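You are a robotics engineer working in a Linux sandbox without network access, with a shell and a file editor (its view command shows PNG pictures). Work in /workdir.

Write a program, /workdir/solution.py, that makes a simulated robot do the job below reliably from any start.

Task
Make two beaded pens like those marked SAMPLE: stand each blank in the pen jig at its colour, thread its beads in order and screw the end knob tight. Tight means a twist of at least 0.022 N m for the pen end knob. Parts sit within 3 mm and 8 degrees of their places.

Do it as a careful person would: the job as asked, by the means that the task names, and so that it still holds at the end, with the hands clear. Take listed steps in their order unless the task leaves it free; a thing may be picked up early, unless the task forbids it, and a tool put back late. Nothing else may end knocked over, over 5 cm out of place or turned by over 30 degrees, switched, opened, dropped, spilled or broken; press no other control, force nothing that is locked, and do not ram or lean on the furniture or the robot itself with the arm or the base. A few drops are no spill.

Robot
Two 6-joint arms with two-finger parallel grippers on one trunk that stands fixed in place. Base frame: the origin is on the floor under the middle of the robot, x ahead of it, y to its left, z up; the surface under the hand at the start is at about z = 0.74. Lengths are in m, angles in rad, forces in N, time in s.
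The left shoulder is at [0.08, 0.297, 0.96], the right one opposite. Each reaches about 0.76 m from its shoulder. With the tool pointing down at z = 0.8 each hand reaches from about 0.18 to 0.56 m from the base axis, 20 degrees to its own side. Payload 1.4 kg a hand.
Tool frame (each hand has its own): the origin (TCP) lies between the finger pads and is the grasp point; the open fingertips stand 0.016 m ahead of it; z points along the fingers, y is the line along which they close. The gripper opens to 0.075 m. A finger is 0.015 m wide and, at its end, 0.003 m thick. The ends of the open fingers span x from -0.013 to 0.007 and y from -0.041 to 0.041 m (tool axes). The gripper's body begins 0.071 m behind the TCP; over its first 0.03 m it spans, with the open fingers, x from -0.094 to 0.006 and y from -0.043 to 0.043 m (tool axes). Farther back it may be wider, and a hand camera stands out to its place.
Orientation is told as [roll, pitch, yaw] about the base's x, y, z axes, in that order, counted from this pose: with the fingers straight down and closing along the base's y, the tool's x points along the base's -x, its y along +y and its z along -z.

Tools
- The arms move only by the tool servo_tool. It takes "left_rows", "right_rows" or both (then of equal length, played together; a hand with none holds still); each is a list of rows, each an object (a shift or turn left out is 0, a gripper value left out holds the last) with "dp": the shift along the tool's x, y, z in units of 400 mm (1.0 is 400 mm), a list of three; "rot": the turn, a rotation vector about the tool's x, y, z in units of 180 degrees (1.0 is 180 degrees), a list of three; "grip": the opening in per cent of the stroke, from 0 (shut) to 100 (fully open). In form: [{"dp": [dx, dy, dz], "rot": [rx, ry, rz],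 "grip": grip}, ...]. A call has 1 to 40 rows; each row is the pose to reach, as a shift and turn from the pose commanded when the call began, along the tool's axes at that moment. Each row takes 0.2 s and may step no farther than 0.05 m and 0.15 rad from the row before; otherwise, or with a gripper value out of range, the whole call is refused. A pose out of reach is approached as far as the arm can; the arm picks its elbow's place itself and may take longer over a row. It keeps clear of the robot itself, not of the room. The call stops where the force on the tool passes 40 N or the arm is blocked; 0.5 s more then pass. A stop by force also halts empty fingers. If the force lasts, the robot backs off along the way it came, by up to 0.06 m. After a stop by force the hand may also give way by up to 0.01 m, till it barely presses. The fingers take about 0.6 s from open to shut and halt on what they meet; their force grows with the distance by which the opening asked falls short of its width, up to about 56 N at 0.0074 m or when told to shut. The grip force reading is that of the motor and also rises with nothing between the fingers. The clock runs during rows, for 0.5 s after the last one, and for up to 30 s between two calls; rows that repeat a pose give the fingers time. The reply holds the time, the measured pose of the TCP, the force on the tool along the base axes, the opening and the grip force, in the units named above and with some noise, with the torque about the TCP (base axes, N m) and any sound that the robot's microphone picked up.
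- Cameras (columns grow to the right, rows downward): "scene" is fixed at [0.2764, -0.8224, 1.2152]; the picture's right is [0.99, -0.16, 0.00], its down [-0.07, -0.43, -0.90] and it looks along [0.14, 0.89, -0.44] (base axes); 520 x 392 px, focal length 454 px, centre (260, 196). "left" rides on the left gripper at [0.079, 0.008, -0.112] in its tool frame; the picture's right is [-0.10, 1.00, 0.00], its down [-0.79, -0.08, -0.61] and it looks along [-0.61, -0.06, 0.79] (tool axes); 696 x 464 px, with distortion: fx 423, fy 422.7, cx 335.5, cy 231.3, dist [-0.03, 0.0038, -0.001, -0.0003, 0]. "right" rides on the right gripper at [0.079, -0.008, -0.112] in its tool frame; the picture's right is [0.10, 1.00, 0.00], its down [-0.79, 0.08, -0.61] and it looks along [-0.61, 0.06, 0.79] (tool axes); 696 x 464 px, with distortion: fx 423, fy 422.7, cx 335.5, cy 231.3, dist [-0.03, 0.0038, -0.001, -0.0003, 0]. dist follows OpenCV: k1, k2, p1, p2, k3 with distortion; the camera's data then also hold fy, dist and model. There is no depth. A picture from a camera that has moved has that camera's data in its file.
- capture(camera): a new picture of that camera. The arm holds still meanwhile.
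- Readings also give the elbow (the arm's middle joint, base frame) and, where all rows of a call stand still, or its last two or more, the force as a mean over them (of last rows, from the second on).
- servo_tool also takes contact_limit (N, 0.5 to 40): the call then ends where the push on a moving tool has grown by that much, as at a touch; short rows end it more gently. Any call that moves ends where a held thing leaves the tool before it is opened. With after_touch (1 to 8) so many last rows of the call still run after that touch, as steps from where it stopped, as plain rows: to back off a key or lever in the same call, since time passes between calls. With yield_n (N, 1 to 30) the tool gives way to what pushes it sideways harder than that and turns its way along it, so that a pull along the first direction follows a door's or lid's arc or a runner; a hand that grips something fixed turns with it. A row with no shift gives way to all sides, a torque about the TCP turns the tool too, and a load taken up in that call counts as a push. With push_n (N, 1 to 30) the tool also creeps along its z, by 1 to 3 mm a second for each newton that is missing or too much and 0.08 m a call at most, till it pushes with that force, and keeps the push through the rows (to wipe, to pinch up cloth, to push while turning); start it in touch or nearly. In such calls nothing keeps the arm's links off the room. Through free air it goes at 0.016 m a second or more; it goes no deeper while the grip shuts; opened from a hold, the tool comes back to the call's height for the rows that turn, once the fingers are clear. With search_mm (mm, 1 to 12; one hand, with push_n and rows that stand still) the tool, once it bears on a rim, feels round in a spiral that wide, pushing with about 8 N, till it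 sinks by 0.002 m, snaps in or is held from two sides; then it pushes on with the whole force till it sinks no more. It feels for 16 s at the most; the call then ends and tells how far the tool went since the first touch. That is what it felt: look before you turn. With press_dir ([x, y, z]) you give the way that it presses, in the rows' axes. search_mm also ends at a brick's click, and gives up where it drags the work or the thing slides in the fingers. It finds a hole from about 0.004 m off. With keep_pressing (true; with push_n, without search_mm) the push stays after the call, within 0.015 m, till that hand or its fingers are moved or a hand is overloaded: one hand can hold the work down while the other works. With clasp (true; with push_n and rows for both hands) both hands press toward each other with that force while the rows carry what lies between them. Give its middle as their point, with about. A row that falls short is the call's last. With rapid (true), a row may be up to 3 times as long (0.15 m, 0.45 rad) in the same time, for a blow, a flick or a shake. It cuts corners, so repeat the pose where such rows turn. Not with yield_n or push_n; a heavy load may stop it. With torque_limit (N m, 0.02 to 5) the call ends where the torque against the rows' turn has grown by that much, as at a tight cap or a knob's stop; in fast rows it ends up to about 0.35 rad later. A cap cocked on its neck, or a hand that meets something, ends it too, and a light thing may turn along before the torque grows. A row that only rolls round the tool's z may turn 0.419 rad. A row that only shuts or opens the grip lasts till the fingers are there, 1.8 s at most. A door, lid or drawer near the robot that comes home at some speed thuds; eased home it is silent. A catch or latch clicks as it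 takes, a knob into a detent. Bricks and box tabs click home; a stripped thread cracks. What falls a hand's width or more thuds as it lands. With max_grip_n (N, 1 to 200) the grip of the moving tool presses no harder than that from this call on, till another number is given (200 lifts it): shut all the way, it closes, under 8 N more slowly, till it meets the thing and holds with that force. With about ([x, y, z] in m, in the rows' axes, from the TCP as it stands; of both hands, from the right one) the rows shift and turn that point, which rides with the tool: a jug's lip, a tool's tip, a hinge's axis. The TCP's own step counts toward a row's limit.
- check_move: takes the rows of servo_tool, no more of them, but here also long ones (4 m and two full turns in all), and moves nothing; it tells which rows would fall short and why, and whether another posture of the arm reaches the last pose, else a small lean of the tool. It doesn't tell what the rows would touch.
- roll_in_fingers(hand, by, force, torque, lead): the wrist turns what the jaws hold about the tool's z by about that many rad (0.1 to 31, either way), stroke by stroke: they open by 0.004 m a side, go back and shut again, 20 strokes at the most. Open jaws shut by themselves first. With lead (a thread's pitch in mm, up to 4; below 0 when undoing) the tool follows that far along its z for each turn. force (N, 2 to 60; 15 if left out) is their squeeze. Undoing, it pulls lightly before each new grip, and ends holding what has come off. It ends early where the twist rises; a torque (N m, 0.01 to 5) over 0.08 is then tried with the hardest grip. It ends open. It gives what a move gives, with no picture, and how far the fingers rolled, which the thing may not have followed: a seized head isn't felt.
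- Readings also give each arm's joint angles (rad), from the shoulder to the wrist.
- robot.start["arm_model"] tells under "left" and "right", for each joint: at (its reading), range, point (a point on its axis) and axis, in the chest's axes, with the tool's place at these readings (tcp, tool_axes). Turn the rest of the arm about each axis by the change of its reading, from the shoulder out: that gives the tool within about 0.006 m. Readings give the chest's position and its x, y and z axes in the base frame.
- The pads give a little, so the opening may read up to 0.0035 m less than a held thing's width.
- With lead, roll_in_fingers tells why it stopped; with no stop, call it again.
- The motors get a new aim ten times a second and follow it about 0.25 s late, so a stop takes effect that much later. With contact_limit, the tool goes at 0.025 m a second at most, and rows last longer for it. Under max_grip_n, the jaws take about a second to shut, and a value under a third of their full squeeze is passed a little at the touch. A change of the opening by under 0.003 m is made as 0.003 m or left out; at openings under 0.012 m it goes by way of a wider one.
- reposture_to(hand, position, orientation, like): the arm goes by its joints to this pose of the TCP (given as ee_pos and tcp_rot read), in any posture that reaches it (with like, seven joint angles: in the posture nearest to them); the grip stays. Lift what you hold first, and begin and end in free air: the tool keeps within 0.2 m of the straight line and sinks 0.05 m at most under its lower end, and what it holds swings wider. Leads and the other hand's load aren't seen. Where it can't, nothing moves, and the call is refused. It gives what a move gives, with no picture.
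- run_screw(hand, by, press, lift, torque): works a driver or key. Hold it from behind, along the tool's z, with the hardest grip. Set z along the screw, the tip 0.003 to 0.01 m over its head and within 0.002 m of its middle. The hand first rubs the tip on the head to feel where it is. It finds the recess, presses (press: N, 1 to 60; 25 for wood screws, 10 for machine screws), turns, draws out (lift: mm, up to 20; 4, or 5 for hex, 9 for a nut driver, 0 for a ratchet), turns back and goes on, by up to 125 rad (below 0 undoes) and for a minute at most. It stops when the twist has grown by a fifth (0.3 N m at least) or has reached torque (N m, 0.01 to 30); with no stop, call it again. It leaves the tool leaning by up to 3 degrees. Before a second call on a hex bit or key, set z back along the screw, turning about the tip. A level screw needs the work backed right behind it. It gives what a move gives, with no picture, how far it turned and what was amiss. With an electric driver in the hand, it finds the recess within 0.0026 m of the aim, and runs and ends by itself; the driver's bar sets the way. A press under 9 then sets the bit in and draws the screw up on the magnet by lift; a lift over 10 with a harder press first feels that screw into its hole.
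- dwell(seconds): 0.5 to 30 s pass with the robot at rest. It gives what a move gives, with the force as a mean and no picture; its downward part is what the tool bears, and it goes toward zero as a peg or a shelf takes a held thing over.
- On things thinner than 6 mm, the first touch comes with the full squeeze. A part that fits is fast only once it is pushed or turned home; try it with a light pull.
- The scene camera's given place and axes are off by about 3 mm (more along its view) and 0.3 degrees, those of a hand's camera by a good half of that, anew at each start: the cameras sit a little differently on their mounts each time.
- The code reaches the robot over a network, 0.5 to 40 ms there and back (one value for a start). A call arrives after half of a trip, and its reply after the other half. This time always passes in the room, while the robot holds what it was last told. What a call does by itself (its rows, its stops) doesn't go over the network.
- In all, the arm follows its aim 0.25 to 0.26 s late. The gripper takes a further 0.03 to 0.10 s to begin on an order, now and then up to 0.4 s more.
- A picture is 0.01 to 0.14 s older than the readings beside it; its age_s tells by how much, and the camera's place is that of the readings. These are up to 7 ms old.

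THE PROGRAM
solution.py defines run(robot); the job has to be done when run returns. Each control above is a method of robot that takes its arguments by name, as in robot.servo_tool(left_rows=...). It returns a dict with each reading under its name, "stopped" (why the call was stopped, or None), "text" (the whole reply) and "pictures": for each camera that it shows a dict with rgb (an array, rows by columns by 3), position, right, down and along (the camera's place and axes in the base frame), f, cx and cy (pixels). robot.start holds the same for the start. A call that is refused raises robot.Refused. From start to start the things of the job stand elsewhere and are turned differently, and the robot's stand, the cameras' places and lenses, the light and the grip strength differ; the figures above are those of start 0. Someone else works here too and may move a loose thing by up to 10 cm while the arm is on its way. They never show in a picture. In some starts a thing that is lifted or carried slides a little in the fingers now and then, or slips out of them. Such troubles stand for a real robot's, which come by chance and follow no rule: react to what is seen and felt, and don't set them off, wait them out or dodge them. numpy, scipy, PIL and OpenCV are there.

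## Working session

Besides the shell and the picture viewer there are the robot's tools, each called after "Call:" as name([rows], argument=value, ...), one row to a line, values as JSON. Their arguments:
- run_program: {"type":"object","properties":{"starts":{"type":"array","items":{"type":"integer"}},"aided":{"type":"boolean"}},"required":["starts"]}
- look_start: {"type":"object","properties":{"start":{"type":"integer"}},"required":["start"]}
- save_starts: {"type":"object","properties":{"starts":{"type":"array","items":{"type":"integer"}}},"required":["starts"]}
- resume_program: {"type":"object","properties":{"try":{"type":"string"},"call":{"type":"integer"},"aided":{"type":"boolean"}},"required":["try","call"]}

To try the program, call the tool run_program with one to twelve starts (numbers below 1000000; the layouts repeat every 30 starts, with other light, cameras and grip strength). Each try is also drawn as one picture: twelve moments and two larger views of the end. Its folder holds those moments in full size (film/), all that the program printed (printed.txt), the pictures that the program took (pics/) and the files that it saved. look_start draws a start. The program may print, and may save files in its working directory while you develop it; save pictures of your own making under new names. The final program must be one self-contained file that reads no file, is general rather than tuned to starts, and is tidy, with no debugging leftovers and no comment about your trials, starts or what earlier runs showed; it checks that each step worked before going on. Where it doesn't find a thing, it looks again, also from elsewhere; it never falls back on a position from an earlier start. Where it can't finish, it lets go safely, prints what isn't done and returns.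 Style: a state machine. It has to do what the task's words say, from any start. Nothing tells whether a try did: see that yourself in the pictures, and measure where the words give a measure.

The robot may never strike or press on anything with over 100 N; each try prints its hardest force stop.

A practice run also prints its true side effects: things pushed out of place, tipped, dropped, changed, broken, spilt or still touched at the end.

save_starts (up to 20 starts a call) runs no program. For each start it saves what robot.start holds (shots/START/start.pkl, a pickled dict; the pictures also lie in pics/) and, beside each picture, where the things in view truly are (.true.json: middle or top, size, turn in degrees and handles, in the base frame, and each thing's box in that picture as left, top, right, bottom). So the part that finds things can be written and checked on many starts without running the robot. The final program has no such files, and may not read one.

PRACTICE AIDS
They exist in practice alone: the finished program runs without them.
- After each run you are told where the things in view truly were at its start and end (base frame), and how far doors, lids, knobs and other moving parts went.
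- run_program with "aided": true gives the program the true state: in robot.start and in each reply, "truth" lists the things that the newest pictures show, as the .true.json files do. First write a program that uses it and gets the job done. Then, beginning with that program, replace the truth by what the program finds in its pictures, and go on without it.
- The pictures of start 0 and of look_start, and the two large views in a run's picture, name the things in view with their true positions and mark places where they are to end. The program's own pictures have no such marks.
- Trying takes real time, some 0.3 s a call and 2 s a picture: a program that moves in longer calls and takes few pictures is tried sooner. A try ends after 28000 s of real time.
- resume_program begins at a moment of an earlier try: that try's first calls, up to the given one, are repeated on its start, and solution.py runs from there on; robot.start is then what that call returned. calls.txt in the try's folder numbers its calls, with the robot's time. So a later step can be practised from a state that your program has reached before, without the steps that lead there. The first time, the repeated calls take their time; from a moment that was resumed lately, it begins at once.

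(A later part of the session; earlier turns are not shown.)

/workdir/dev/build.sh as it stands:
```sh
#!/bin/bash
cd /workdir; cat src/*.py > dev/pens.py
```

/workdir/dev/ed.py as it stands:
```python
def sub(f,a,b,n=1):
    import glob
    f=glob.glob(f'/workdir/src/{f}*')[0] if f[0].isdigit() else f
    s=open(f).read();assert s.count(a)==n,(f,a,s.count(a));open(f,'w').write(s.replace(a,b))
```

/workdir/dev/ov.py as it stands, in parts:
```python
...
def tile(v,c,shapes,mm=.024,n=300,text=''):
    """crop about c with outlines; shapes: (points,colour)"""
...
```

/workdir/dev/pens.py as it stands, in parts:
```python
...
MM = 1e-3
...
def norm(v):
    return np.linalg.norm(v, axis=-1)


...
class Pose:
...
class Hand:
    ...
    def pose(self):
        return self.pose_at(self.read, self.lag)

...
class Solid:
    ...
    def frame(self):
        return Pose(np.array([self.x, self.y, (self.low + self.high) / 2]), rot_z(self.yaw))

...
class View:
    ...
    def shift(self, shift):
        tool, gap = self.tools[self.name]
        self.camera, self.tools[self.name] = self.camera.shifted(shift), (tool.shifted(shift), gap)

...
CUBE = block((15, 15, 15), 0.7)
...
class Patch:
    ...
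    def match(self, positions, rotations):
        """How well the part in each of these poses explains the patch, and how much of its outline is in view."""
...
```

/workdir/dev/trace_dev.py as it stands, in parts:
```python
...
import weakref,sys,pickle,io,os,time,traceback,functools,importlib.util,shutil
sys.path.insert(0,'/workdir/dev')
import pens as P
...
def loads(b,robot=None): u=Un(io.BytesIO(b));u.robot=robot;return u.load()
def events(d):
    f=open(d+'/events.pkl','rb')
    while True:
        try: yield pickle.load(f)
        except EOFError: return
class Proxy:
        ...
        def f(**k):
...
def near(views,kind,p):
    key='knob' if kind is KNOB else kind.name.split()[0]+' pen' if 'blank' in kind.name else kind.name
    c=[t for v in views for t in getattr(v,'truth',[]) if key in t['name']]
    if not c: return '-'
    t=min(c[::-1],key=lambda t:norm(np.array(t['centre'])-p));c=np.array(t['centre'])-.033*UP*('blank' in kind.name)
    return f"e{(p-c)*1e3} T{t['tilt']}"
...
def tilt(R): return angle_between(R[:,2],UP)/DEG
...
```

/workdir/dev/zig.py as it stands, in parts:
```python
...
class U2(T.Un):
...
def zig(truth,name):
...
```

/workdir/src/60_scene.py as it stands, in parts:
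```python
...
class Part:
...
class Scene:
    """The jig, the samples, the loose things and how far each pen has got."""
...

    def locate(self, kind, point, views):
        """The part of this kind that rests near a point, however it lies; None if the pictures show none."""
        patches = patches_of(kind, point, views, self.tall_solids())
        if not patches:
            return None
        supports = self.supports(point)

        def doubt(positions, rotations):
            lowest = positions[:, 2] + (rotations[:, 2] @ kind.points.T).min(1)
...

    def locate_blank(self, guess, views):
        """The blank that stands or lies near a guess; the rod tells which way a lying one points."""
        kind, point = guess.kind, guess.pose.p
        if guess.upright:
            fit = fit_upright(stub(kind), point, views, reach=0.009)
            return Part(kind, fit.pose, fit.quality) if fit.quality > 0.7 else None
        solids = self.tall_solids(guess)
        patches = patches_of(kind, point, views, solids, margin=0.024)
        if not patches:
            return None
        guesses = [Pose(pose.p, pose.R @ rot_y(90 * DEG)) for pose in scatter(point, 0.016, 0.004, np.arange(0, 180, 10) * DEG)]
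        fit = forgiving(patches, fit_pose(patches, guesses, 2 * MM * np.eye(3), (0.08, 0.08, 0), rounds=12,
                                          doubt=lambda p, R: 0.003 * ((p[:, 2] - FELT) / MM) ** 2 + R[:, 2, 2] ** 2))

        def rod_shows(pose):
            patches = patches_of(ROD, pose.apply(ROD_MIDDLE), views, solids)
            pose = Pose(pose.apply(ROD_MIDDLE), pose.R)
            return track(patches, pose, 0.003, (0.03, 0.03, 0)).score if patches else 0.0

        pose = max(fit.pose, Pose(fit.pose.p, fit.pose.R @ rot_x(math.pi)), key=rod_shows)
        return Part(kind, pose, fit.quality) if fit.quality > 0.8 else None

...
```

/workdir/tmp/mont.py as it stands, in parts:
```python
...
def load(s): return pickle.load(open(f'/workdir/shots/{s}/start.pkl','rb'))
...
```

View /workdir/tmp/a.png

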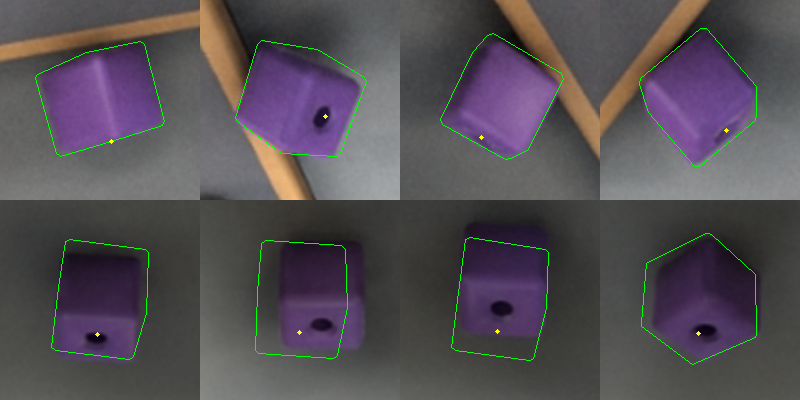

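```bash
cd /workdir; cat > tmp/e4.py <<'EOF'
import sys;sys.path.insert(0,'dev')
from ed import sub
sub('50',"def track(patches, prior",'''def loose_match(patches, pose):
    """How well a part that is turned like this explains the pictures, wherever near its place each of them shows it."""
    offsets = np.array([(u, v, 0) for u in np.linspace(-6, 6, 25) for v in np.linspace(-6, 6, 25)]) * MM
    return np.mean([patch.match(pose.p + offsets @ patch.frame.R.T, np.tile(pose.R, (len(offsets), 1, 1)))[0].max()
                    for patch in patches])


def track(patches, prior''')
sub('60',"""        if tilted.score > best.score + 0.09 and not Part(kind, tilted.pose).upright:
            best = tilted
""","""        if tilted.score > best.score + 0.09 and not Part(kind, tilted.pose).upright:
            best = tilted if loose_match(patches, tilted.pose) > loose_match(patches, best.pose) else best
        if kind.points is CUBE and close >= 0.5:        # only the holes tell which of its axes is the bore
            poses = [Pose(best.pose.p, np.roll(best.pose.R, shift, 1)) for shift in range(3)]
            best.pose = max(poses, key=lambda pose: loose_match(patches, pose))
""")
EOF
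python tmp/e4.py; sh dev/build.sh; cat > dev/bore.py <<'EOF'
import sys,glob,re;sys.path.insert(0,'/workdir/dev')
from trace_dev import *
import zig,textwrap
src=open('/workdir/src_bak_087/60_scene.py').read();ns=dict(vars(P));exec(textwrap.dedent(src[src.index('    def locate(self'):src.index('    def locate_blank')]),ns);old=ns['locate']
part=int(sys.argv[1]);rnd=np.random.default_rng(part);res=[]
runs=sorted(r for r in glob.glob('/workdir/runs/0[4-8]*') if os.path.exists(r+'/v/60.jpg') or os.path.exists(r+'/v/61.jpg') or os.path.exists(r+'/v/62.jpg'))[part::2]
for run in runs:
    for call,state,name,b,r in events(run):
        if name!='locate' or state!='inspect': continue
        try:
            r=zig.U2(io.BytesIO(r)).load()
            if r is None: continue
            (s,k,p,vs),_=zig.U2(io.BytesIO(b)).load()
            m=re.match(r'e\[(.*)\] T(\S+)',near(vs,k,r.pose.p))
            if not m or norm(np.array(m[1].split(),float))>7: continue
            T=float(m[2]);T=min(T,180-T)
            if T<10 and k.points is not CUBE and rnd.random()>.12: continue
            (s,k,p,vs),_=loads(b)
        except Exception as e: continue
        row=[]
        for sigma in(0,2.2):
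            for v in vs: v.shift(rnd.normal(size=3)*sigma*MM)
            for f in(old,Scene.locate):
                x=f(s,k,p,vs);t=x and tilt(x.pose.R);row.append(-1 if x is None else round(abs(min(t,180-t)-T)))
        res.append((k.name,T,*row,run[-12:],call));pickle.dump(res,open(f'/workdir/tmp/bore{part}.pkl','wb'))
EOF
export OMP_NUM_THREADS=1 OPENBLAS_NUM_THREADS=1; (timeout 560 python dev/bore.py 0 & timeout 560 python dev/bore.py 1; wait); cat > tmp/q10.py <<'EOF'
import pickle,numpy as np
R=sum([pickle.load(open(f'/workdir/tmp/bore{i}.pkl','rb')) for i in(0,1)],[])
for g in('cube','ball','other'):
  for up in(True,False):
    A=np.array([r[2:6] for r in R if (g in r[0] if g!='other' else 'cube' not in r[0] and 'ball' not in r[0]) and (r[1]<10)==up])
    if len(A): print(g,'upright' if up else 'tilted',len(A),'wrong old/new | shaken old/new',(A>14).sum(0),'none',(A<0).sum(0))
print([r for r in R if r[3]>r[2]+5])
EOF
python tmp/q10.py
```

```text
cube upright 46 wrong old/new | shaken old/new [0 0 0 0] none [0 0 0 0]
cube tilted 8 wrong old/new | shaken old/new [0 0 1 0] none [0 0 0 0]
ball upright 15 wrong old/new | shaken old/new [0 0 0 0] none [0 0 0 0]
ball tilted 12 wrong old/new | shaken old/new [0 0 2 2] none [0 0 1 1]
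other upright 38 wrong old/new | shaken old/new [0 0 2 0] none [0 0 4 5]
other tilted 45 wrong old/new | shaken old/new [1 1 2 2] none [0 0 9 9]
[]
```

```bash
cd /workdir && sh dev/build.sh; python dev/lint.py dev/pens.py | head -5; diff dev/pens.py dev/sol_087.py; wc -l dev/pens.py
```

```text
unused def __matmul__
long lines 0 139
[(1253, 'def footprint(solids, grow):'), (1384, '_, saturation, brightness = np.median(top[footprint([face], 0)], 0)'), (1452, 'known = footprint(self.tall_solids() + self.boards + [s for part in self.parts for s in part.solids], 0.008)'), (1462, 'wood = WOOD.likeness(mosaic(views, HOLDER_TOP)) * ~footprint(self.fixtures, 0.008)'), (2101, "print(f'{self.state.value}: {trouble}')"), (2351, "print(f'The {bead.name} of the {name} pen stands {norm(skew) / MM:.1f} mm off the rod.')"), (2461, "print(f'Not done: the {name} blank does not stand in the jig.')"), (2464, "print(f'Not done: the {name} pen ' + (f'lacks {missing}.' if missing else 'is not screwed tight.'))"), (2466, "print(f'Not done: a bead of the {name} pen sits askew.')"), (2468, "print(f'The {name} pen is done.')")]
1141,1147d1140
< def loose_match(patches, pose):
<     """How well a part that is turned like this explains the pictures, wherever near its place each of them shows it."""
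<     offsets = np.array([(u, v, 0) for u in np.linspace(-6, 6, 25) for v in np.linspace(-6, 6, 25)]) * MM
<     return np.mean([patch.match(pose.p + offsets @ patch.frame.R.T, np.tile(pose.R, (len(offsets), 1, 1)))[0].max()
<                     for patch in patches])
< 
< 
1524,1527c1517
<             best = tilted if loose_match(patches, tilted.pose) > loose_match(patches, best.pose) else best
<         if kind.points is CUBE and close >= 0.5:        # only the holes tell which of its axes is the bore
<             poses = [Pose(best.pose.p, np.roll(best.pose.R, shift, 1)) for shift in range(3)]
<             best.pose = max(poses, key=lambda pose: loose_match(patches, pose))
---
>             best = tilted
2759 dev/pens.py
```

```bash
cd /workdir && cp dev/pens.py solution.py && cp solution.py dev/sol_089.py && rm -rf src_bak_089 && cp -r src src_bak_089 && sed -n 1495,1545p solution.py
```

```text
    def locate(self, kind, point, views):
        """The part of this kind that rests near a point, however it lies; None if the pictures show none."""
        patches = patches_of(kind, point, views, self.tall_solids())
        if not patches:
            return None
        supports = self.supports(point)

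        def doubt(positions, rotations):
            lowest = positions[:, 2] + (rotations[:, 2] @ kind.points.T).min(1)
            return (0.012 * (abs(lowest[:, None] - supports).min(1) / MM) ** 2
                    + (0.2 if len(supports) == 1 else 0.08) * kind.unsteadiness(rotations))

        def resting(place, R):
            return [Pose(np.r_[place[:2], support - (kind.points @ R[2]).min()], R) for support in supports]

        turns = np.arange(0, 180, 15) * DEG if kind.square else (0,)
        guesses = [pose for guess in scatter(point, 0.005, 0.0025, turns) for pose in resting(guess.p, guess.R)]
        best = forgiving(patches, fit_pose(patches, guesses, 1.5 * MM * np.eye(3), (0, 0, 0.12 * kind.square), doubt))
        close = np.mean([patch.close for patch in patches])
        if best.quality < (0.1 if close >= 0.5 else 0.4):
            return None
        guesses = [pose for R in ANY_WAY[::len(supports)] for pose in resting(best.pose.p, R)]
        if kind.ribbed and close >= 0.5:
            lying = scatter((point + best.pose.p) / 2, 0.005, 0.0025, np.arange(0, 360, 20) * DEG)
            guesses += [pose for guess in lying for pose in resting(guess.p, guess.R @ rot_y(90 * DEG))]
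        turn = (0.15, 0.15, 0.15 * kind.square)
        tilted = forgiving(patches, fit_pose(patches, guesses, 1.5 * MM * np.eye(3), turn, doubt, 12, 8))
        if tilted.score > best.score + 0.09 and not Part(kind, tilted.pose).upright:
            best = tilted if loose_match(patches, tilted.pose) > loose_match(patches, best.pose) else best
        if kind.points is CUBE and close >= 0.5:        # only the holes tell which of its axes is the bore
            poses = [Pose(best.pose.p, np.roll(best.pose.R, shift, 1)) for shift in range(3)]
            best.pose = max(poses, key=lambda pose: loose_match(patches, pose))
        quality = best.quality * min(1.0, 0.55 + 0.25 * best.seen * len(patches))
        return Part(kind, best.pose, quality) if quality > (0.45 + 0.4 * close if kind is KNOB else 0.7 + 0.22 * close) else None

    def locate_blank(self, guess, views):
        """The blank that stands or lies near a guess; the rod tells which way a lying one points."""
        kind, point = guess.kind, guess.pose.p
        if guess.upright:
            fit = fit_upright(stub(kind), point, views, reach=0.009)
            return Part(kind, fit.pose, fit.quality) if fit.quality > 0.7 else None
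        solids = self.tall_solids(guess)
        patches = patches_of(kind, point, views, solids, margin=0.024)
        if not patches:
            return None
        guesses = [Pose(pose.p, pose.R @ rot_y(90 * DEG)) for pose in scatter(point, 0.016, 0.004, np.arange(0, 180, 10) * DEG)]
        fit = forgiving(patches, fit_pose(patches, guesses, 2 * MM * np.eye(3), (0.08, 0.08, 0), rounds=12,
                                          doubt=lambda p, R: 0.003 * ((p[:, 2] - FELT) / MM) ** 2 + R[:, 2, 2] ** 2))

        def rod_shows(pose):
```

Call:
run_program(starts=[190,191,192,193,194,195,196,197,198,212])

```text
start 190: the program ran to its end; ended at 1703 s after 1120 calls; force stops 0; side effects: none; picture: runs/089_start190/film.png
truly, at the start (base frame, m): pink pen blank middle [0.685, 0.02, 0.827], turned -70.0 degrees; cream ball bead middle [0.413, -0.306, 0.756], turned -102.0 degrees; gold spacer bead middle [0.367, -0.332, 0.752], turned -142.0 degrees; red book bead middle [0.573, 0.076, 0.751], turned -27.0 degrees; gold spacer bead middle [0.547, -0.208, 0.744], turned -65.0 degrees; pink ball bead middle [0.403, 0.014, 0.748], turned 74.0 degrees; teal pen blank middle [0.665, 0.077, 0.827], turned -70.0 degrees; purple cube bead middle [0.44, 0.159, 0.755], turned -104.0 degrees; yellow daisy bead middle [0.53, -0.417, 0.745], turned -105.0 degrees; white barrel bead middle [0.386, -0.206, 0.758], turned -102.0 degrees; gold spacer bead middle [0.391, -0.262, 0.752], turned 43.0 degrees; green ball bead middle [0.496, 0.089, 0.748], turned 5.0 degrees; pen end knob middle [0.488, 0.222, 0.747], turned 77.0 degrees; pen end knob middle [0.393, 0.171, 0.756], turned -104.0 degrees; bead board middle [0.422, 0.187, 0.746],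 turned -104.0 degrees; blue ball bead middle [0.415, 0.26, 0.756], turned -104.0 degrees
truly, at the end (base frame, m): pink pen blank middle [0.497, -0.006, 0.828], turned -77.0 degrees; cream ball bead middle [0.496, -0.006, 0.842], turned -63.0 degrees; gold spacer bead middle [0.495, -0.074, 0.884], turned -110.0 degrees; red book bead middle [0.495, -0.007, 0.869], turned -45.0 degrees; gold spacer bead middle [0.496, -0.006, 0.854], turned -53.0 degrees; pink ball bead middle [0.494, -0.008, 0.896], turned 51.0 degrees; teal pen blank middle [0.497, -0.074, 0.828], turned -100.0 degrees; purple cube bead middle [0.496, -0.074, 0.841], turned -125.0 degrees; yellow daisy bead middle [0.496, -0.074, 0.854], turned -71.0 degrees; white barrel bead middle [0.495, -0.074, 0.869], turned -97.0 degrees; gold spacer bead middle [0.495, -0.008, 0.884], turned 55.0 degrees; green ball bead middle [0.494, -0.074, 0.896], turned -12.0 degrees; pen end knob middle [0.495, -0.008, 0.913], turned 119.0 degrees; pen end knob middle [0.495, -0.074, 0.913], turned -71.0 degrees; orange cube bead middle [0.366, -0.296, 0.755], turned -103.0 degrees; bead board middle [0.395, -0.279, 0.746], turned -103.0 degrees
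The pink pen is done.
The teal pen is done.

start 191: the program ran to its end; ended at 1895 s after 1252 calls; force stops 0; side effects: none; picture: runs/089_start191/film.png
truly, at the start (base frame, m): pink pen blank middle [0.6, -0.01, 0.827], turned -107.0 degrees; cream ball bead middle [0.471, -0.28, 0.749], turned 45.0 degrees; gold spacer bead middle [0.368, -0.286, 0.752], turned -119.0 degrees; red book bead middle [0.43, 0.18, 0.749], turned -166.0 degrees; gold spacer bead middle [0.552, -0.155, 0.744], turned -173.0 degrees; pink ball bead middle [0.521, 0.101, 0.748], turned -95.0 degrees; teal pen blank middle [0.617, 0.048, 0.827], turned -107.0 degrees; purple cube bead middle [0.469, 0.092, 0.747], turned -75.0 degrees; yellow daisy bead middle [0.546, -0.257, 0.745], turned 81.0 degrees; white barrel bead middle [0.445, -0.184, 0.758], turned -15.0 degrees; gold spacer bead middle [0.413, -0.206, 0.752], turned -119.0 degrees; green ball bead middle [0.532, 0.045, 0.748], turned 25.0 degrees; pen end knob middle [0.387, 0.231, 0.756], turned -84.0 degrees; pen end knob middle [0.349, 0.134, 0.756], turned -84.0 degrees; blue ball bead middle [0.339, 0.226, 0.756], turned -84.0 degrees; bead board middle [0.37, 0.16, 0.746], turned -84.0 degrees
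truly, at the end (base frame, m): pink pen blank middle [0.497, -0.005, 0.828], turned -99.0 degrees; cream ball bead middle [0.496, -0.005, 0.842], turned 114.0 degrees; gold spacer bead middle [0.495, -0.074, 0.884], turned -120.0 degrees; red book bead middle [0.495, -0.005, 0.869], turned -38.0 degrees; gold spacer bead middle [0.495, -0.005, 0.884], turned -168.0 degrees; pink ball bead middle [0.494, -0.005, 0.896], turned -110.0 degrees; teal pen blank middle [0.497, -0.074, 0.828], turned -126.0 degrees; purple cube bead middle [0.496, -0.074, 0.841], turned -64.0 degrees; yellow daisy bead middle [0.496, -0.075, 0.854], turned 93.0 degrees; white barrel bead middle [0.496, -0.074, 0.869], turned -18.0 degrees; gold spacer bead middle [0.496, -0.005, 0.854], turned -95.0 degrees; green ball bead middle [0.495, -0.074, 0.896], turned 47.0 degrees; pen end knob middle [0.495, -0.074, 0.913], turned -43.0 degrees; pen end knob middle [0.495, -0.005, 0.913], turned -49.0 degrees; blue ball bead middle [0.339, 0.224, 0.756], turned -84.0 degrees; orange cube bead middle [0.39, -0.246, 0.755], turned -119.0 degrees
The cream ball of the pink pen stands 1.9 mm off the rod.
The cream ball of the pink pen stands 1.7 mm off the rod.
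The pink pen is done.
The teal pen is done.

start 192: the program ran to its end; ended at 1732 s after 1164 calls; force stops 0; side effects: none; picture: runs/089_start192/film.png
truly, at the start (base frame, m): pink pen blank middle [0.634, 0.143, 0.827], turned -65.0 degrees; cream ball bead middle [0.504, -0.304, 0.756], turned 12.0 degrees; gold spacer bead middle [0.459, -0.319, 0.752], turned -90.0 degrees; red book bead middle [0.414, 0.176, 0.759], turned -77.0 degrees; gold spacer bead middle [0.534, -0.142, 0.744], turned 119.0 degrees; pink ball bead middle [0.435, 0.002, 0.748], turned 63.0 degrees; teal pen blank middle [0.609, 0.198, 0.827], turned -65.0 degrees; purple cube bead middle [0.424, 0.132, 0.755], turned -77.0 degrees; yellow daisy bead middle [0.363, -0.356, 0.745], turned -117.0 degrees; white barrel bead middle [0.404, -0.145, 0.75], turned 64.0 degrees; gold spacer bead middle [0.459, -0.227, 0.752], turned -90.0 degrees; green ball bead middle [0.663, -0.01, 0.748], turned 134.0 degrees; pen end knob middle [0.492, 0.138, 0.748], turned -10.0 degrees; pen end knob middle [0.377, 0.121, 0.756], turned -77.0 degrees; blue ball bead middle [0.356, 0.21, 0.756], turned -77.0 degrees; bead board middle [0.395, 0.149, 0.746], turned -77.0 degrees
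truly, at the end (base frame, m): pink pen blank middle [0.497, -0.005, 0.828], turned -159.0 degrees; cream ball bead middle [0.497, -0.005, 0.842], turned 10.0 degrees; gold spacer bead middle [0.495, -0.077, 0.884], turned -16.0 degrees; red book bead middle [0.496, -0.005, 0.869], turned -161.0 degrees; gold spacer bead middle [0.496, -0.005, 0.884], turned 83.0 degrees; pink ball bead middle [0.496, -0.005, 0.896], turned 50.0 degrees; teal pen blank middle [0.497, -0.076, 0.828], turned -59.0 degrees; purple cube bead middle [0.496, -0.077, 0.841], turned -54.0 degrees; yellow daisy bead middle [0.496, -0.077, 0.854], turned -86.0 degrees; white barrel bead middle [0.495, -0.077, 0.869], turned 66.0 degrees; gold spacer bead middle [0.497, -0.005, 0.854], turned -109.0 degrees; green ball bead middle [0.495, -0.077, 0.896], turned 121.0 degrees; pen end knob middle [0.495, -0.077, 0.913], turned 21.0 degrees; pen end knob middle [0.496, -0.004, 0.913], turned -69.0 degrees; blue ball bead middle [0.357, 0.209, 0.756], turned -77.0 degrees; letter f block middle [0.453, 0.335, 0.752], turned -95.0 degrees
The pink pen is done.
The teal pen is done.

start 193: the program ran to its end; ended at 1765 s after 1149 calls; force stops 0; side effects: none; picture: runs/089_start193/film.png
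truly, at the start (base frame, m): pink pen blank middle [0.672, 0.008, 0.827], turned -122.0 degrees; cream ball bead middle [0.415, -0.303, 0.756], turned -95.0 degrees; gold spacer bead middle [0.363, -0.344, 0.752], turned -95.0 degrees; red book bead middle [0.436, 0.011, 0.746], turned -72.0 degrees; gold spacer bead middle [0.593, -0.208, 0.744], turned 89.0 degrees; pink ball bead middle [0.484, -0.004, 0.748], turned 105.0 degrees; teal pen blank middle [0.704, 0.058, 0.827], turned -122.0 degrees; purple cube bead middle [0.631, -0.092, 0.747], turned 8.0 degrees; yellow daisy bead middle [0.42, -0.509, 0.745], turned -28.0 degrees; white barrel bead middle [0.437, -0.155, 0.75], turned -6.0 degrees; gold spacer bead middle [0.371, -0.253, 0.752], turned -95.0 degrees; green ball bead middle [0.573, -0.035, 0.748], turned 143.0 degrees; pen end knob middle [0.486, 0.07, 0.748], turned 117.0 degrees; pen end knob middle [0.336, -0.044, 0.756], turned -94.0 degrees; blue ball bead middle [0.344, 0.048, 0.756], turned -94.0 degrees; orange cube bead middle [0.367, -0.299, 0.755], turned -95.0 degrees
truly, at the end (base frame, m): pink pen blank middle [0.497, -0.106, 0.828], turned -135.0 degrees; cream ball bead middle [0.497, -0.106, 0.842], turned -79.0 degrees; gold spacer bead middle [0.496, -0.175, 0.884], turned -122.0 degrees; red book bead middle [0.496, -0.106, 0.869], turned -142.0 degrees; gold spacer bead middle [0.496, -0.106, 0.884], turned 96.0 degrees; pink ball bead middle [0.496, -0.107, 0.896], turned 93.0 degrees; teal pen blank middle [0.497, -0.175, 0.828], turned -109.0 degrees; purple cube bead middle [0.497, -0.175, 0.841], turned 15.0 degrees; yellow daisy bead middle [0.497, -0.175, 0.854], turned 11.0 degrees; white barrel bead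 middle [0.497, -0.175, 0.869], turned 5.0 degrees; gold spacer bead middle [0.497, -0.106, 0.854], turned -90.0 degrees; green ball bead middle [0.496, -0.175, 0.896], turned 135.0 degrees; pen end knob middle [0.496, -0.175, 0.913], turned 149.0 degrees; pen end knob middle [0.496, -0.107, 0.913], turned -63.0 degrees; orange cube bead middle [0.366, -0.299, 0.755], turned -95.0 degrees; bead board middle [0.392, -0.278, 0.746], turned -95.0 degrees
The pink pen is done.
The teal pen is done.

start 194: the program ran to its end; ended at 1887 s after 1335 calls; force stops 0; side effects: none; picture: runs/089_start194/film.png
truly, at the start (base frame, m): pink pen blank middle [0.692, 0.05, 0.827], turned -71.0 degrees; cream ball bead middle [0.494, -0.258, 0.756], turned -18.0 degrees; gold spacer bead middle [0.444, -0.298, 0.752], turned 135.0 degrees; red book bead middle [0.495, 0.266, 0.759], turned -86.0 degrees; pink ball bead middle [0.341, 0.086, 0.748], turned 91.0 degrees; teal pen blank middle [0.673, 0.106, 0.827], turned -71.0 degrees; purple cube bead middle [0.498, 0.22, 0.755], turned -86.0 degrees; yellow daisy bead middle [0.487, -0.3, 0.753], turned -117.0 degrees; white barrel bead middle [0.318, -0.036, 0.75], turned -55.0 degrees; gold spacer bead middle [0.5, -0.193, 0.752], turned -77.0 degrees; green ball bead middle [0.597, 0.022, 0.748], turned 66.0 degrees; pen end knob middle [0.492, 0.312, 0.756], turned -86.0 degrees; pen end knob middle [0.451, 0.217, 0.756], turned -86.0 degrees; blue ball bead middle [0.444, 0.308, 0.756], turned -86.0 degrees; bead board middle [0.473, 0.241, 0.746], turned -86.0 degrees; letter f block middle [0.453, 0.385, 0.752], turned -95.0 degrees
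truly, at the end (base frame, m): pink pen blank middle [0.498, 0.044, 0.828], turned -56.0 degrees; cream ball bead middle [0.498, 0.044, 0.842], turned 19.0 degrees; gold spacer bead middle [0.496, -0.024, 0.884], turned 100.0 degrees; red book bead middle [0.498, 0.044, 0.869], turned -113.0 degrees; gold spacer bead middle [0.498, 0.044, 0.884], turned 163.0 degrees; pink ball bead middle [0.498, 0.044, 0.896], turned 108.0 degrees; teal pen blank middle [0.497, -0.024, 0.828], turned -106.0 degrees; purple cube bead middle [0.496, -0.024, 0.841], turned -180.0 degrees; yellow daisy bead middle [0.496, -0.024, 0.854], turned -139.0 degrees; white barrel bead middle [0.496, -0.024, 0.869], turned -137.0 degrees; gold spacer bead middle [0.498, 0.044, 0.854], turned -36.0 degrees; green ball bead middle [0.495, -0.024, 0.896], turned -3.0 degrees; pen end knob middle [0.496, -0.023, 0.913], turned -73.0 degrees; pen end knob middle [0.498, 0.044, 0.913], turned -44.0 degrees; blue ball bead middle [0.443, 0.31, 0.756], turned -86.0 degrees; letter f block middle [0.453, 0.385, 0.752], turned -95.0 degrees
The white barrel of the teal pen stands 13.8 mm off the rod.
The pink pen is done.
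The teal pen is done.

start 195: the program ran to its end; ended at 1776 s after 1230 calls; force stops 0; side effects: none; picture: runs/089_start195/film.png
truly, at the start (base frame, m): pink pen blank middle [0.651, 0.131, 0.827], turned -74.0 degrees; cream ball bead middle [0.533, -0.099, 0.748], turned -9.0 degrees; gold spacer bead middle [0.386, -0.283, 0.752], turned -91.0 degrees; red book bead middle [0.554, 0.204, 0.751], turned 157.0 degrees; gold spacer bead middle [0.626, -0.025, 0.744], turned -12.0 degrees; pink ball bead middle [0.317, 0.021, 0.748], turned 30.0 degrees; teal pen blank middle [0.635, 0.189, 0.827], turned -74.0 degrees; purple cube bead middle [0.516, 0.192, 0.755], turned -166.0 degrees; yellow daisy bead middle [0.434, -0.284, 0.753], turned -91.0 degrees; white barrel bead middle [0.375, -0.001, 0.75], turned 53.0 degrees; gold spacer bead middle [0.388, -0.191, 0.752], turned -91.0 degrees; green ball bead middle [0.652, 0.031, 0.748], turned -92.0 degrees; pen end knob middle [0.495, 0.302, 0.756], turned 147.0 degrees; pen end knob middle [0.458, 0.202, 0.756], turned -90.0 degrees; blue ball bead middle [0.458, 0.294, 0.756], turned -90.0 degrees; bead board middle [0.482, 0.225, 0.746], turned -90.0 degrees
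truly, at the end (base frame, m): pink pen blank middle [0.497, 0.044, 0.828], turned -121.0 degrees; cream ball bead middle [0.497, 0.044, 0.842], turned 4.0 degrees; gold spacer bead middle [0.495, -0.025, 0.884], turned -122.0 degrees; red book bead middle [0.497, 0.044, 0.869], turned 139.0 degrees; gold spacer bead middle [0.496, 0.044, 0.884], turned -19.0 degrees; pink ball bead middle [0.496, 0.043, 0.896], turned 42.0 degrees; teal pen blank middle [0.497, -0.025, 0.828], turned -61.0 degrees; purple cube bead middle [0.497, -0.025, 0.841], turned 134.0 degrees; yellow daisy bead middle [0.497, -0.025, 0.854], turned -62.0 degrees; white barrel bead middle [0.496, -0.025, 0.869], turned 40.0 degrees; gold spacer bead middle [0.497, 0.044, 0.854], turned -86.0 degrees; green ball bead middle [0.495, -0.025, 0.896], turned -101.0 degrees; pen end knob middle [0.495, -0.025, 0.913], turned -117.0 degrees; pen end knob middle [0.496, 0.043, 0.913], turned -56.0 degrees; orange cube bead middle [0.386, -0.237, 0.755], turned -91.0 degrees; blue ball bead middle [0.458, 0.294, 0.756], turned -90.0 degrees
inspect: the red book is no longer where it was
start_knob: the rod of the teal pen is not seen
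The pink pen is done.
The teal pen is done.

start 196: the program ran to its end; ended at 2311 s after 1576 calls; force stops 0; side effects: none; picture: runs/089_start196/film.png
truly, at the start (base frame, m): pink pen blank middle [0.666, 0.033, 0.827], turned -105.0 degrees; cream ball bead middle [0.382, -0.249, 0.756], turned -54.0 degrees; gold spacer bead middle [0.37, -0.314, 0.752], turned -54.0 degrees; red book bead middle [0.442, 0.214, 0.759], turned -89.0 degrees; gold spacer bead middle [0.547, -0.161, 0.744], turned -66.0 degrees; pink ball bead middle [0.387, 0.0, 0.748], turned -48.0 degrees; teal pen blank middle [0.681, 0.091, 0.827], turned -105.0 degrees; yellow daisy bead middle [0.4, -0.384, 0.745], turned 12.0 degrees; white barrel bead middle [0.576, -0.082, 0.75], turned 43.0 degrees; gold spacer bead middle [0.288, -0.25, 0.748], turned 146.0 degrees; green ball bead middle [0.56, 0.018, 0.748], turned 84.0 degrees; pen end knob middle [0.458, 0.265, 0.756], turned -88.0 degrees; pen end knob middle [0.395, 0.142, 0.756], turned -5.0 degrees; blue ball bead middle [0.41, 0.263, 0.756], turned -88.0 degrees; bead board middle [0.437, 0.195, 0.746], turned -88.0 degrees; letter f block middle [0.453, 0.335, 0.752], turned -95.0 degrees
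truly, at the end (base frame, m): pink pen blank middle [0.497, -0.005, 0.828], turned -135.0 degrees; cream ball bead middle [0.497, -0.005, 0.842], turned -46.0 degrees; gold spacer bead middle [0.496, -0.005, 0.884], turned -14.0 degrees; red book bead middle [0.496, -0.005, 0.869], turned -142.0 degrees; gold spacer bead middle [0.497, -0.005, 0.854], turned -68.0 degrees; pink ball bead middle [0.496, -0.005, 0.896], turned -49.0 degrees; teal pen blank middle [0.497, -0.075, 0.828], turned -105.0 degrees; purple cube bead middle [0.497, -0.076, 0.841], turned -137.0 degrees; yellow daisy bead middle [0.496, -0.075, 0.854], turned 31.0 degrees; white barrel bead middle [0.496, -0.074, 0.869], turned -11.0 degrees; gold spacer bead middle [0.496, -0.074, 0.884], turned -74.0 degrees; green ball bead middle [0.496, -0.074, 0.896], turned 155.0 degrees; pen end knob middle [0.495, -0.075, 0.913], turned -66.0 degrees; pen end knob middle [0.495, -0.004, 0.913], turned 14.0 degrees; orange cube bead middle [0.343, -0.278, 0.755], turned -54.0 degrees; bead board middle [0.348, -0.245, 0.746], turned -54.0 degrees
inspect: the purple cube is no longer where it was
inspect: no white barrel is in view
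inspect: no gold spacer is in view
inspect: the gold spacer is no longer where it was
The pink pen is done.
The teal pen is done.

start 197: the program ran to its end; ended at 1740 s after 1130 calls; force stops 0; side effects: none; picture: runs/089_start197/film.png
truly, at the start (base frame, m): pink pen blank middle [0.695, -0.042, 0.827], turned -106.0 degrees; cream ball bead middle [0.601, -0.409, 0.748], turned -134.0 degrees; gold spacer bead middle [0.476, -0.483, 0.744], turned -180.0 degrees; red book bead middle [0.549, 0.004, 0.751], turned 8.0 degrees; gold spacer bead middle [0.626, -0.175, 0.744], turned -5.0 degrees; pink ball bead middle [0.39, -0.061, 0.748], turned 81.0 degrees; teal pen blank middle [0.711, 0.016, 0.827], turned -106.0 degrees; purple cube bead middle [0.485, 0.123, 0.747], turned -148.0 degrees; yellow daisy bead middle [0.532, -0.483, 0.745], turned 87.0 degrees; white barrel bead middle [0.348, -0.163, 0.75], turned 75.0 degrees; gold spacer bead middle [0.459, -0.327, 0.752], turned -90.0 degrees; green ball bead middle [0.487, 0.039, 0.756], turned -52.0 degrees; pen end knob middle [0.412, 0.178, 0.756], turned -59.0 degrees; pen end knob middle [0.418, 0.074, 0.756], turned -59.0 degrees; blue ball bead middle [0.371, 0.153, 0.756], turned -59.0 degrees; bead board middle [0.427, 0.106, 0.746], turned -59.0 degrees
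truly, at the end (base frame, m): pink pen blank middle [0.497, -0.106, 0.828], turned -116.0 degrees; cream ball bead middle [0.497, -0.106, 0.842], turned -98.0 degrees; gold spacer bead middle [0.496, -0.106, 0.854], turned -144.0 degrees; red book bead middle [0.496, -0.106, 0.869], turned 19.0 degrees; gold spacer bead middle [0.496, -0.106, 0.884], turned -3.0 degrees; pink ball bead middle [0.495, -0.107, 0.896], turned 59.0 degrees; teal pen blank middle [0.499, -0.175, 0.828], turned -108.0 degrees; purple cube bead middle [0.5, -0.175, 0.841], turned -22.0 degrees; yellow daisy bead middle [0.5, -0.175, 0.854], turned 122.0 degrees; white barrel bead middle [0.5, -0.175, 0.869], turned 57.0 degrees; gold spacer bead middle [0.5, -0.175, 0.884], turned -76.0 degrees; green ball bead middle [0.5, -0.176, 0.896], turned -76.0 degrees; pen end knob middle [0.496, -0.107, 0.913], turned -44.0 degrees; pen end knob middle [0.5, -0.176, 0.913], turned -38.0 degrees; letter r block middle [0.453, 0.355, 0.752], turned -85.0 degrees; letter l block middle [0.453, 0.295, 0.752], turned -94.0 degrees
The pink pen is done.
The teal pen is done.

start 198: the program ran to its end; ended at 2296 s after 1492 calls; force stops 0; side effects: none; picture: runs/089_start198/film.png
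truly, at the start (base frame, m): pink pen blank middle [0.624, 0.057, 0.827], turned -124.0 degrees; cream ball bead middle [0.487, -0.341, 0.756], turned 23.0 degrees; gold spacer bead middle [0.446, -0.365, 0.752], turned -90.0 degrees; red book bead middle [0.459, 0.18, 0.759], turned -98.0 degrees; gold spacer bead middle [0.483, -0.169, 0.747], turned -131.0 degrees; pink ball bead middle [0.356, -0.001, 0.748], turned -103.0 degrees; teal pen blank middle [0.658, 0.107, 0.827], turned -124.0 degrees; purple cube bead middle [0.452, 0.134, 0.755], turned -98.0 degrees; yellow daisy bead middle [0.56, -0.349, 0.745], turned 147.0 degrees; white barrel bead middle [0.46, -0.145, 0.747], turned 156.0 degrees; gold spacer bead middle [0.269, -0.221, 0.744], turned 137.0 degrees; green ball bead middle [0.425, -0.073, 0.748], turned 96.0 degrees; pen end knob middle [0.545, 0.122, 0.748], turned -169.0 degrees; pen end knob middle [0.403, 0.151, 0.756], turned 167.0 degrees; blue ball bead middle [0.418, 0.232, 0.756], turned -98.0 degrees; bead board middle [0.432, 0.16, 0.746], turned -98.0 degrees
truly, at the end (base frame, m): pink pen blank middle [0.497, -0.056, 0.828], turned -122.0 degrees; cream ball bead middle [0.497, -0.056, 0.842], turned 63.0 degrees; gold spacer bead middle [0.497, -0.057, 0.854], turned -13.0 degrees; red book bead middle [0.496, -0.057, 0.869], turned -132.0 degrees; gold spacer bead middle [0.496, -0.057, 0.884], turned -110.0 degrees; pink ball bead middle [0.496, -0.057, 0.896], turned -126.0 degrees; teal pen blank middle [0.497, -0.124, 0.828], turned -125.0 degrees; purple cube bead middle [0.496, -0.124, 0.841], turned -142.0 degrees; yellow daisy bead middle [0.496, -0.124, 0.854], turned 154.0 degrees; white barrel bead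 middle [0.495, -0.124, 0.869], turned -170.0 degrees; gold spacer bead middle [0.495, -0.124, 0.884], turned 42.0 degrees; green ball bead middle [0.494, -0.123, 0.896], turned 66.0 degrees; pen end knob middle [0.494, -0.123, 0.913], turned -131.0 degrees; pen end knob middle [0.496, -0.058, 0.913], turned -155.0 degrees; orange cube bead middle [0.446, -0.318, 0.755], turned -90.0 degrees; letter l block middle [0.453, 0.345, 0.752], turned -94.0 degrees
inspect: no white barrel is in view
The pink pen is done.
The teal pen is done.

start 212: the program ran to its end; ended at 1817 s after 1206 calls; force stops 0; side effects: none; picture: runs/089_start212/film.png
truly, at the start (base frame, m): pink pen blank middle [0.625, 0.035, 0.827], turned -98.0 degrees; cream ball bead middle [0.554, -0.321, 0.748], turned 37.0 degrees; gold spacer bead middle [0.435, -0.388, 0.752], turned 98.0 degrees; red book bead middle [0.491, 0.168, 0.759], turned -96.0 degrees; gold spacer bead middle [0.539, -0.193, 0.744], turned -177.0 degrees; pink ball bead middle [0.415, -0.002, 0.748], turned -96.0 degrees; teal pen blank middle [0.633, 0.094, 0.827], turned -98.0 degrees; purple cube bead middle [0.515, 0.106, 0.752], turned 38.0 degrees; yellow daisy bead middle [0.495, -0.497, 0.745], turned 49.0 degrees; white barrel bead middle [0.365, -0.292, 0.758], turned 70.0 degrees; gold spacer bead middle [0.368, -0.339, 0.752], turned -131.0 degrees; green ball bead middle [0.48, 0.076, 0.756], turned -96.0 degrees; pen end knob middle [0.496, 0.213, 0.756], turned -96.0 degrees; pen end knob middle [0.438, 0.127, 0.756], turned -96.0 degrees; blue ball bead middle [0.448, 0.219, 0.756], turned -96.0 degrees; bead board middle [0.464, 0.147, 0.746], turned -96.0 degrees
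truly, at the end (base frame, m): pink pen blank middle [0.497, -0.056, 0.828], turned -113.0 degrees; cream ball bead middle [0.497, -0.056, 0.842], turned 55.0 degrees; gold spacer bead middle [0.496, -0.057, 0.854], turned 126.0 degrees; red book bead middle [0.496, -0.057, 0.869], turned -140.0 degrees; gold spacer bead middle [0.496, -0.057, 0.884], turned -173.0 degrees; pink ball bead middle [0.496, -0.058, 0.896], turned -138.0 degrees; teal pen blank middle [0.497, -0.126, 0.828], turned -109.0 degrees; purple cube bead middle [0.497, -0.126, 0.842], turned 17.0 degrees; yellow daisy bead middle [0.496, -0.126, 0.854], turned 87.0 degrees; white barrel bead middle [0.655, -0.081, 0.748], turned 60.0 degrees; gold spacer bead middle [0.497, -0.127, 0.863], turned 140.0 degrees; green ball bead middle [0.497, -0.126, 0.875], turned 81.0 degrees; pen end knob middle [0.495, -0.127, 0.913], turned -67.0 degrees; pen end knob middle [0.496, -0.057, 0.913], turned -70.0 degrees; orange cube bead middle [0.399, -0.361, 0.755], turned -52.0 degrees; bead board middle [0.404, -0.328, 0.746], turned -52.0 degrees
The pink pen is done.
The teal pen is done.
```

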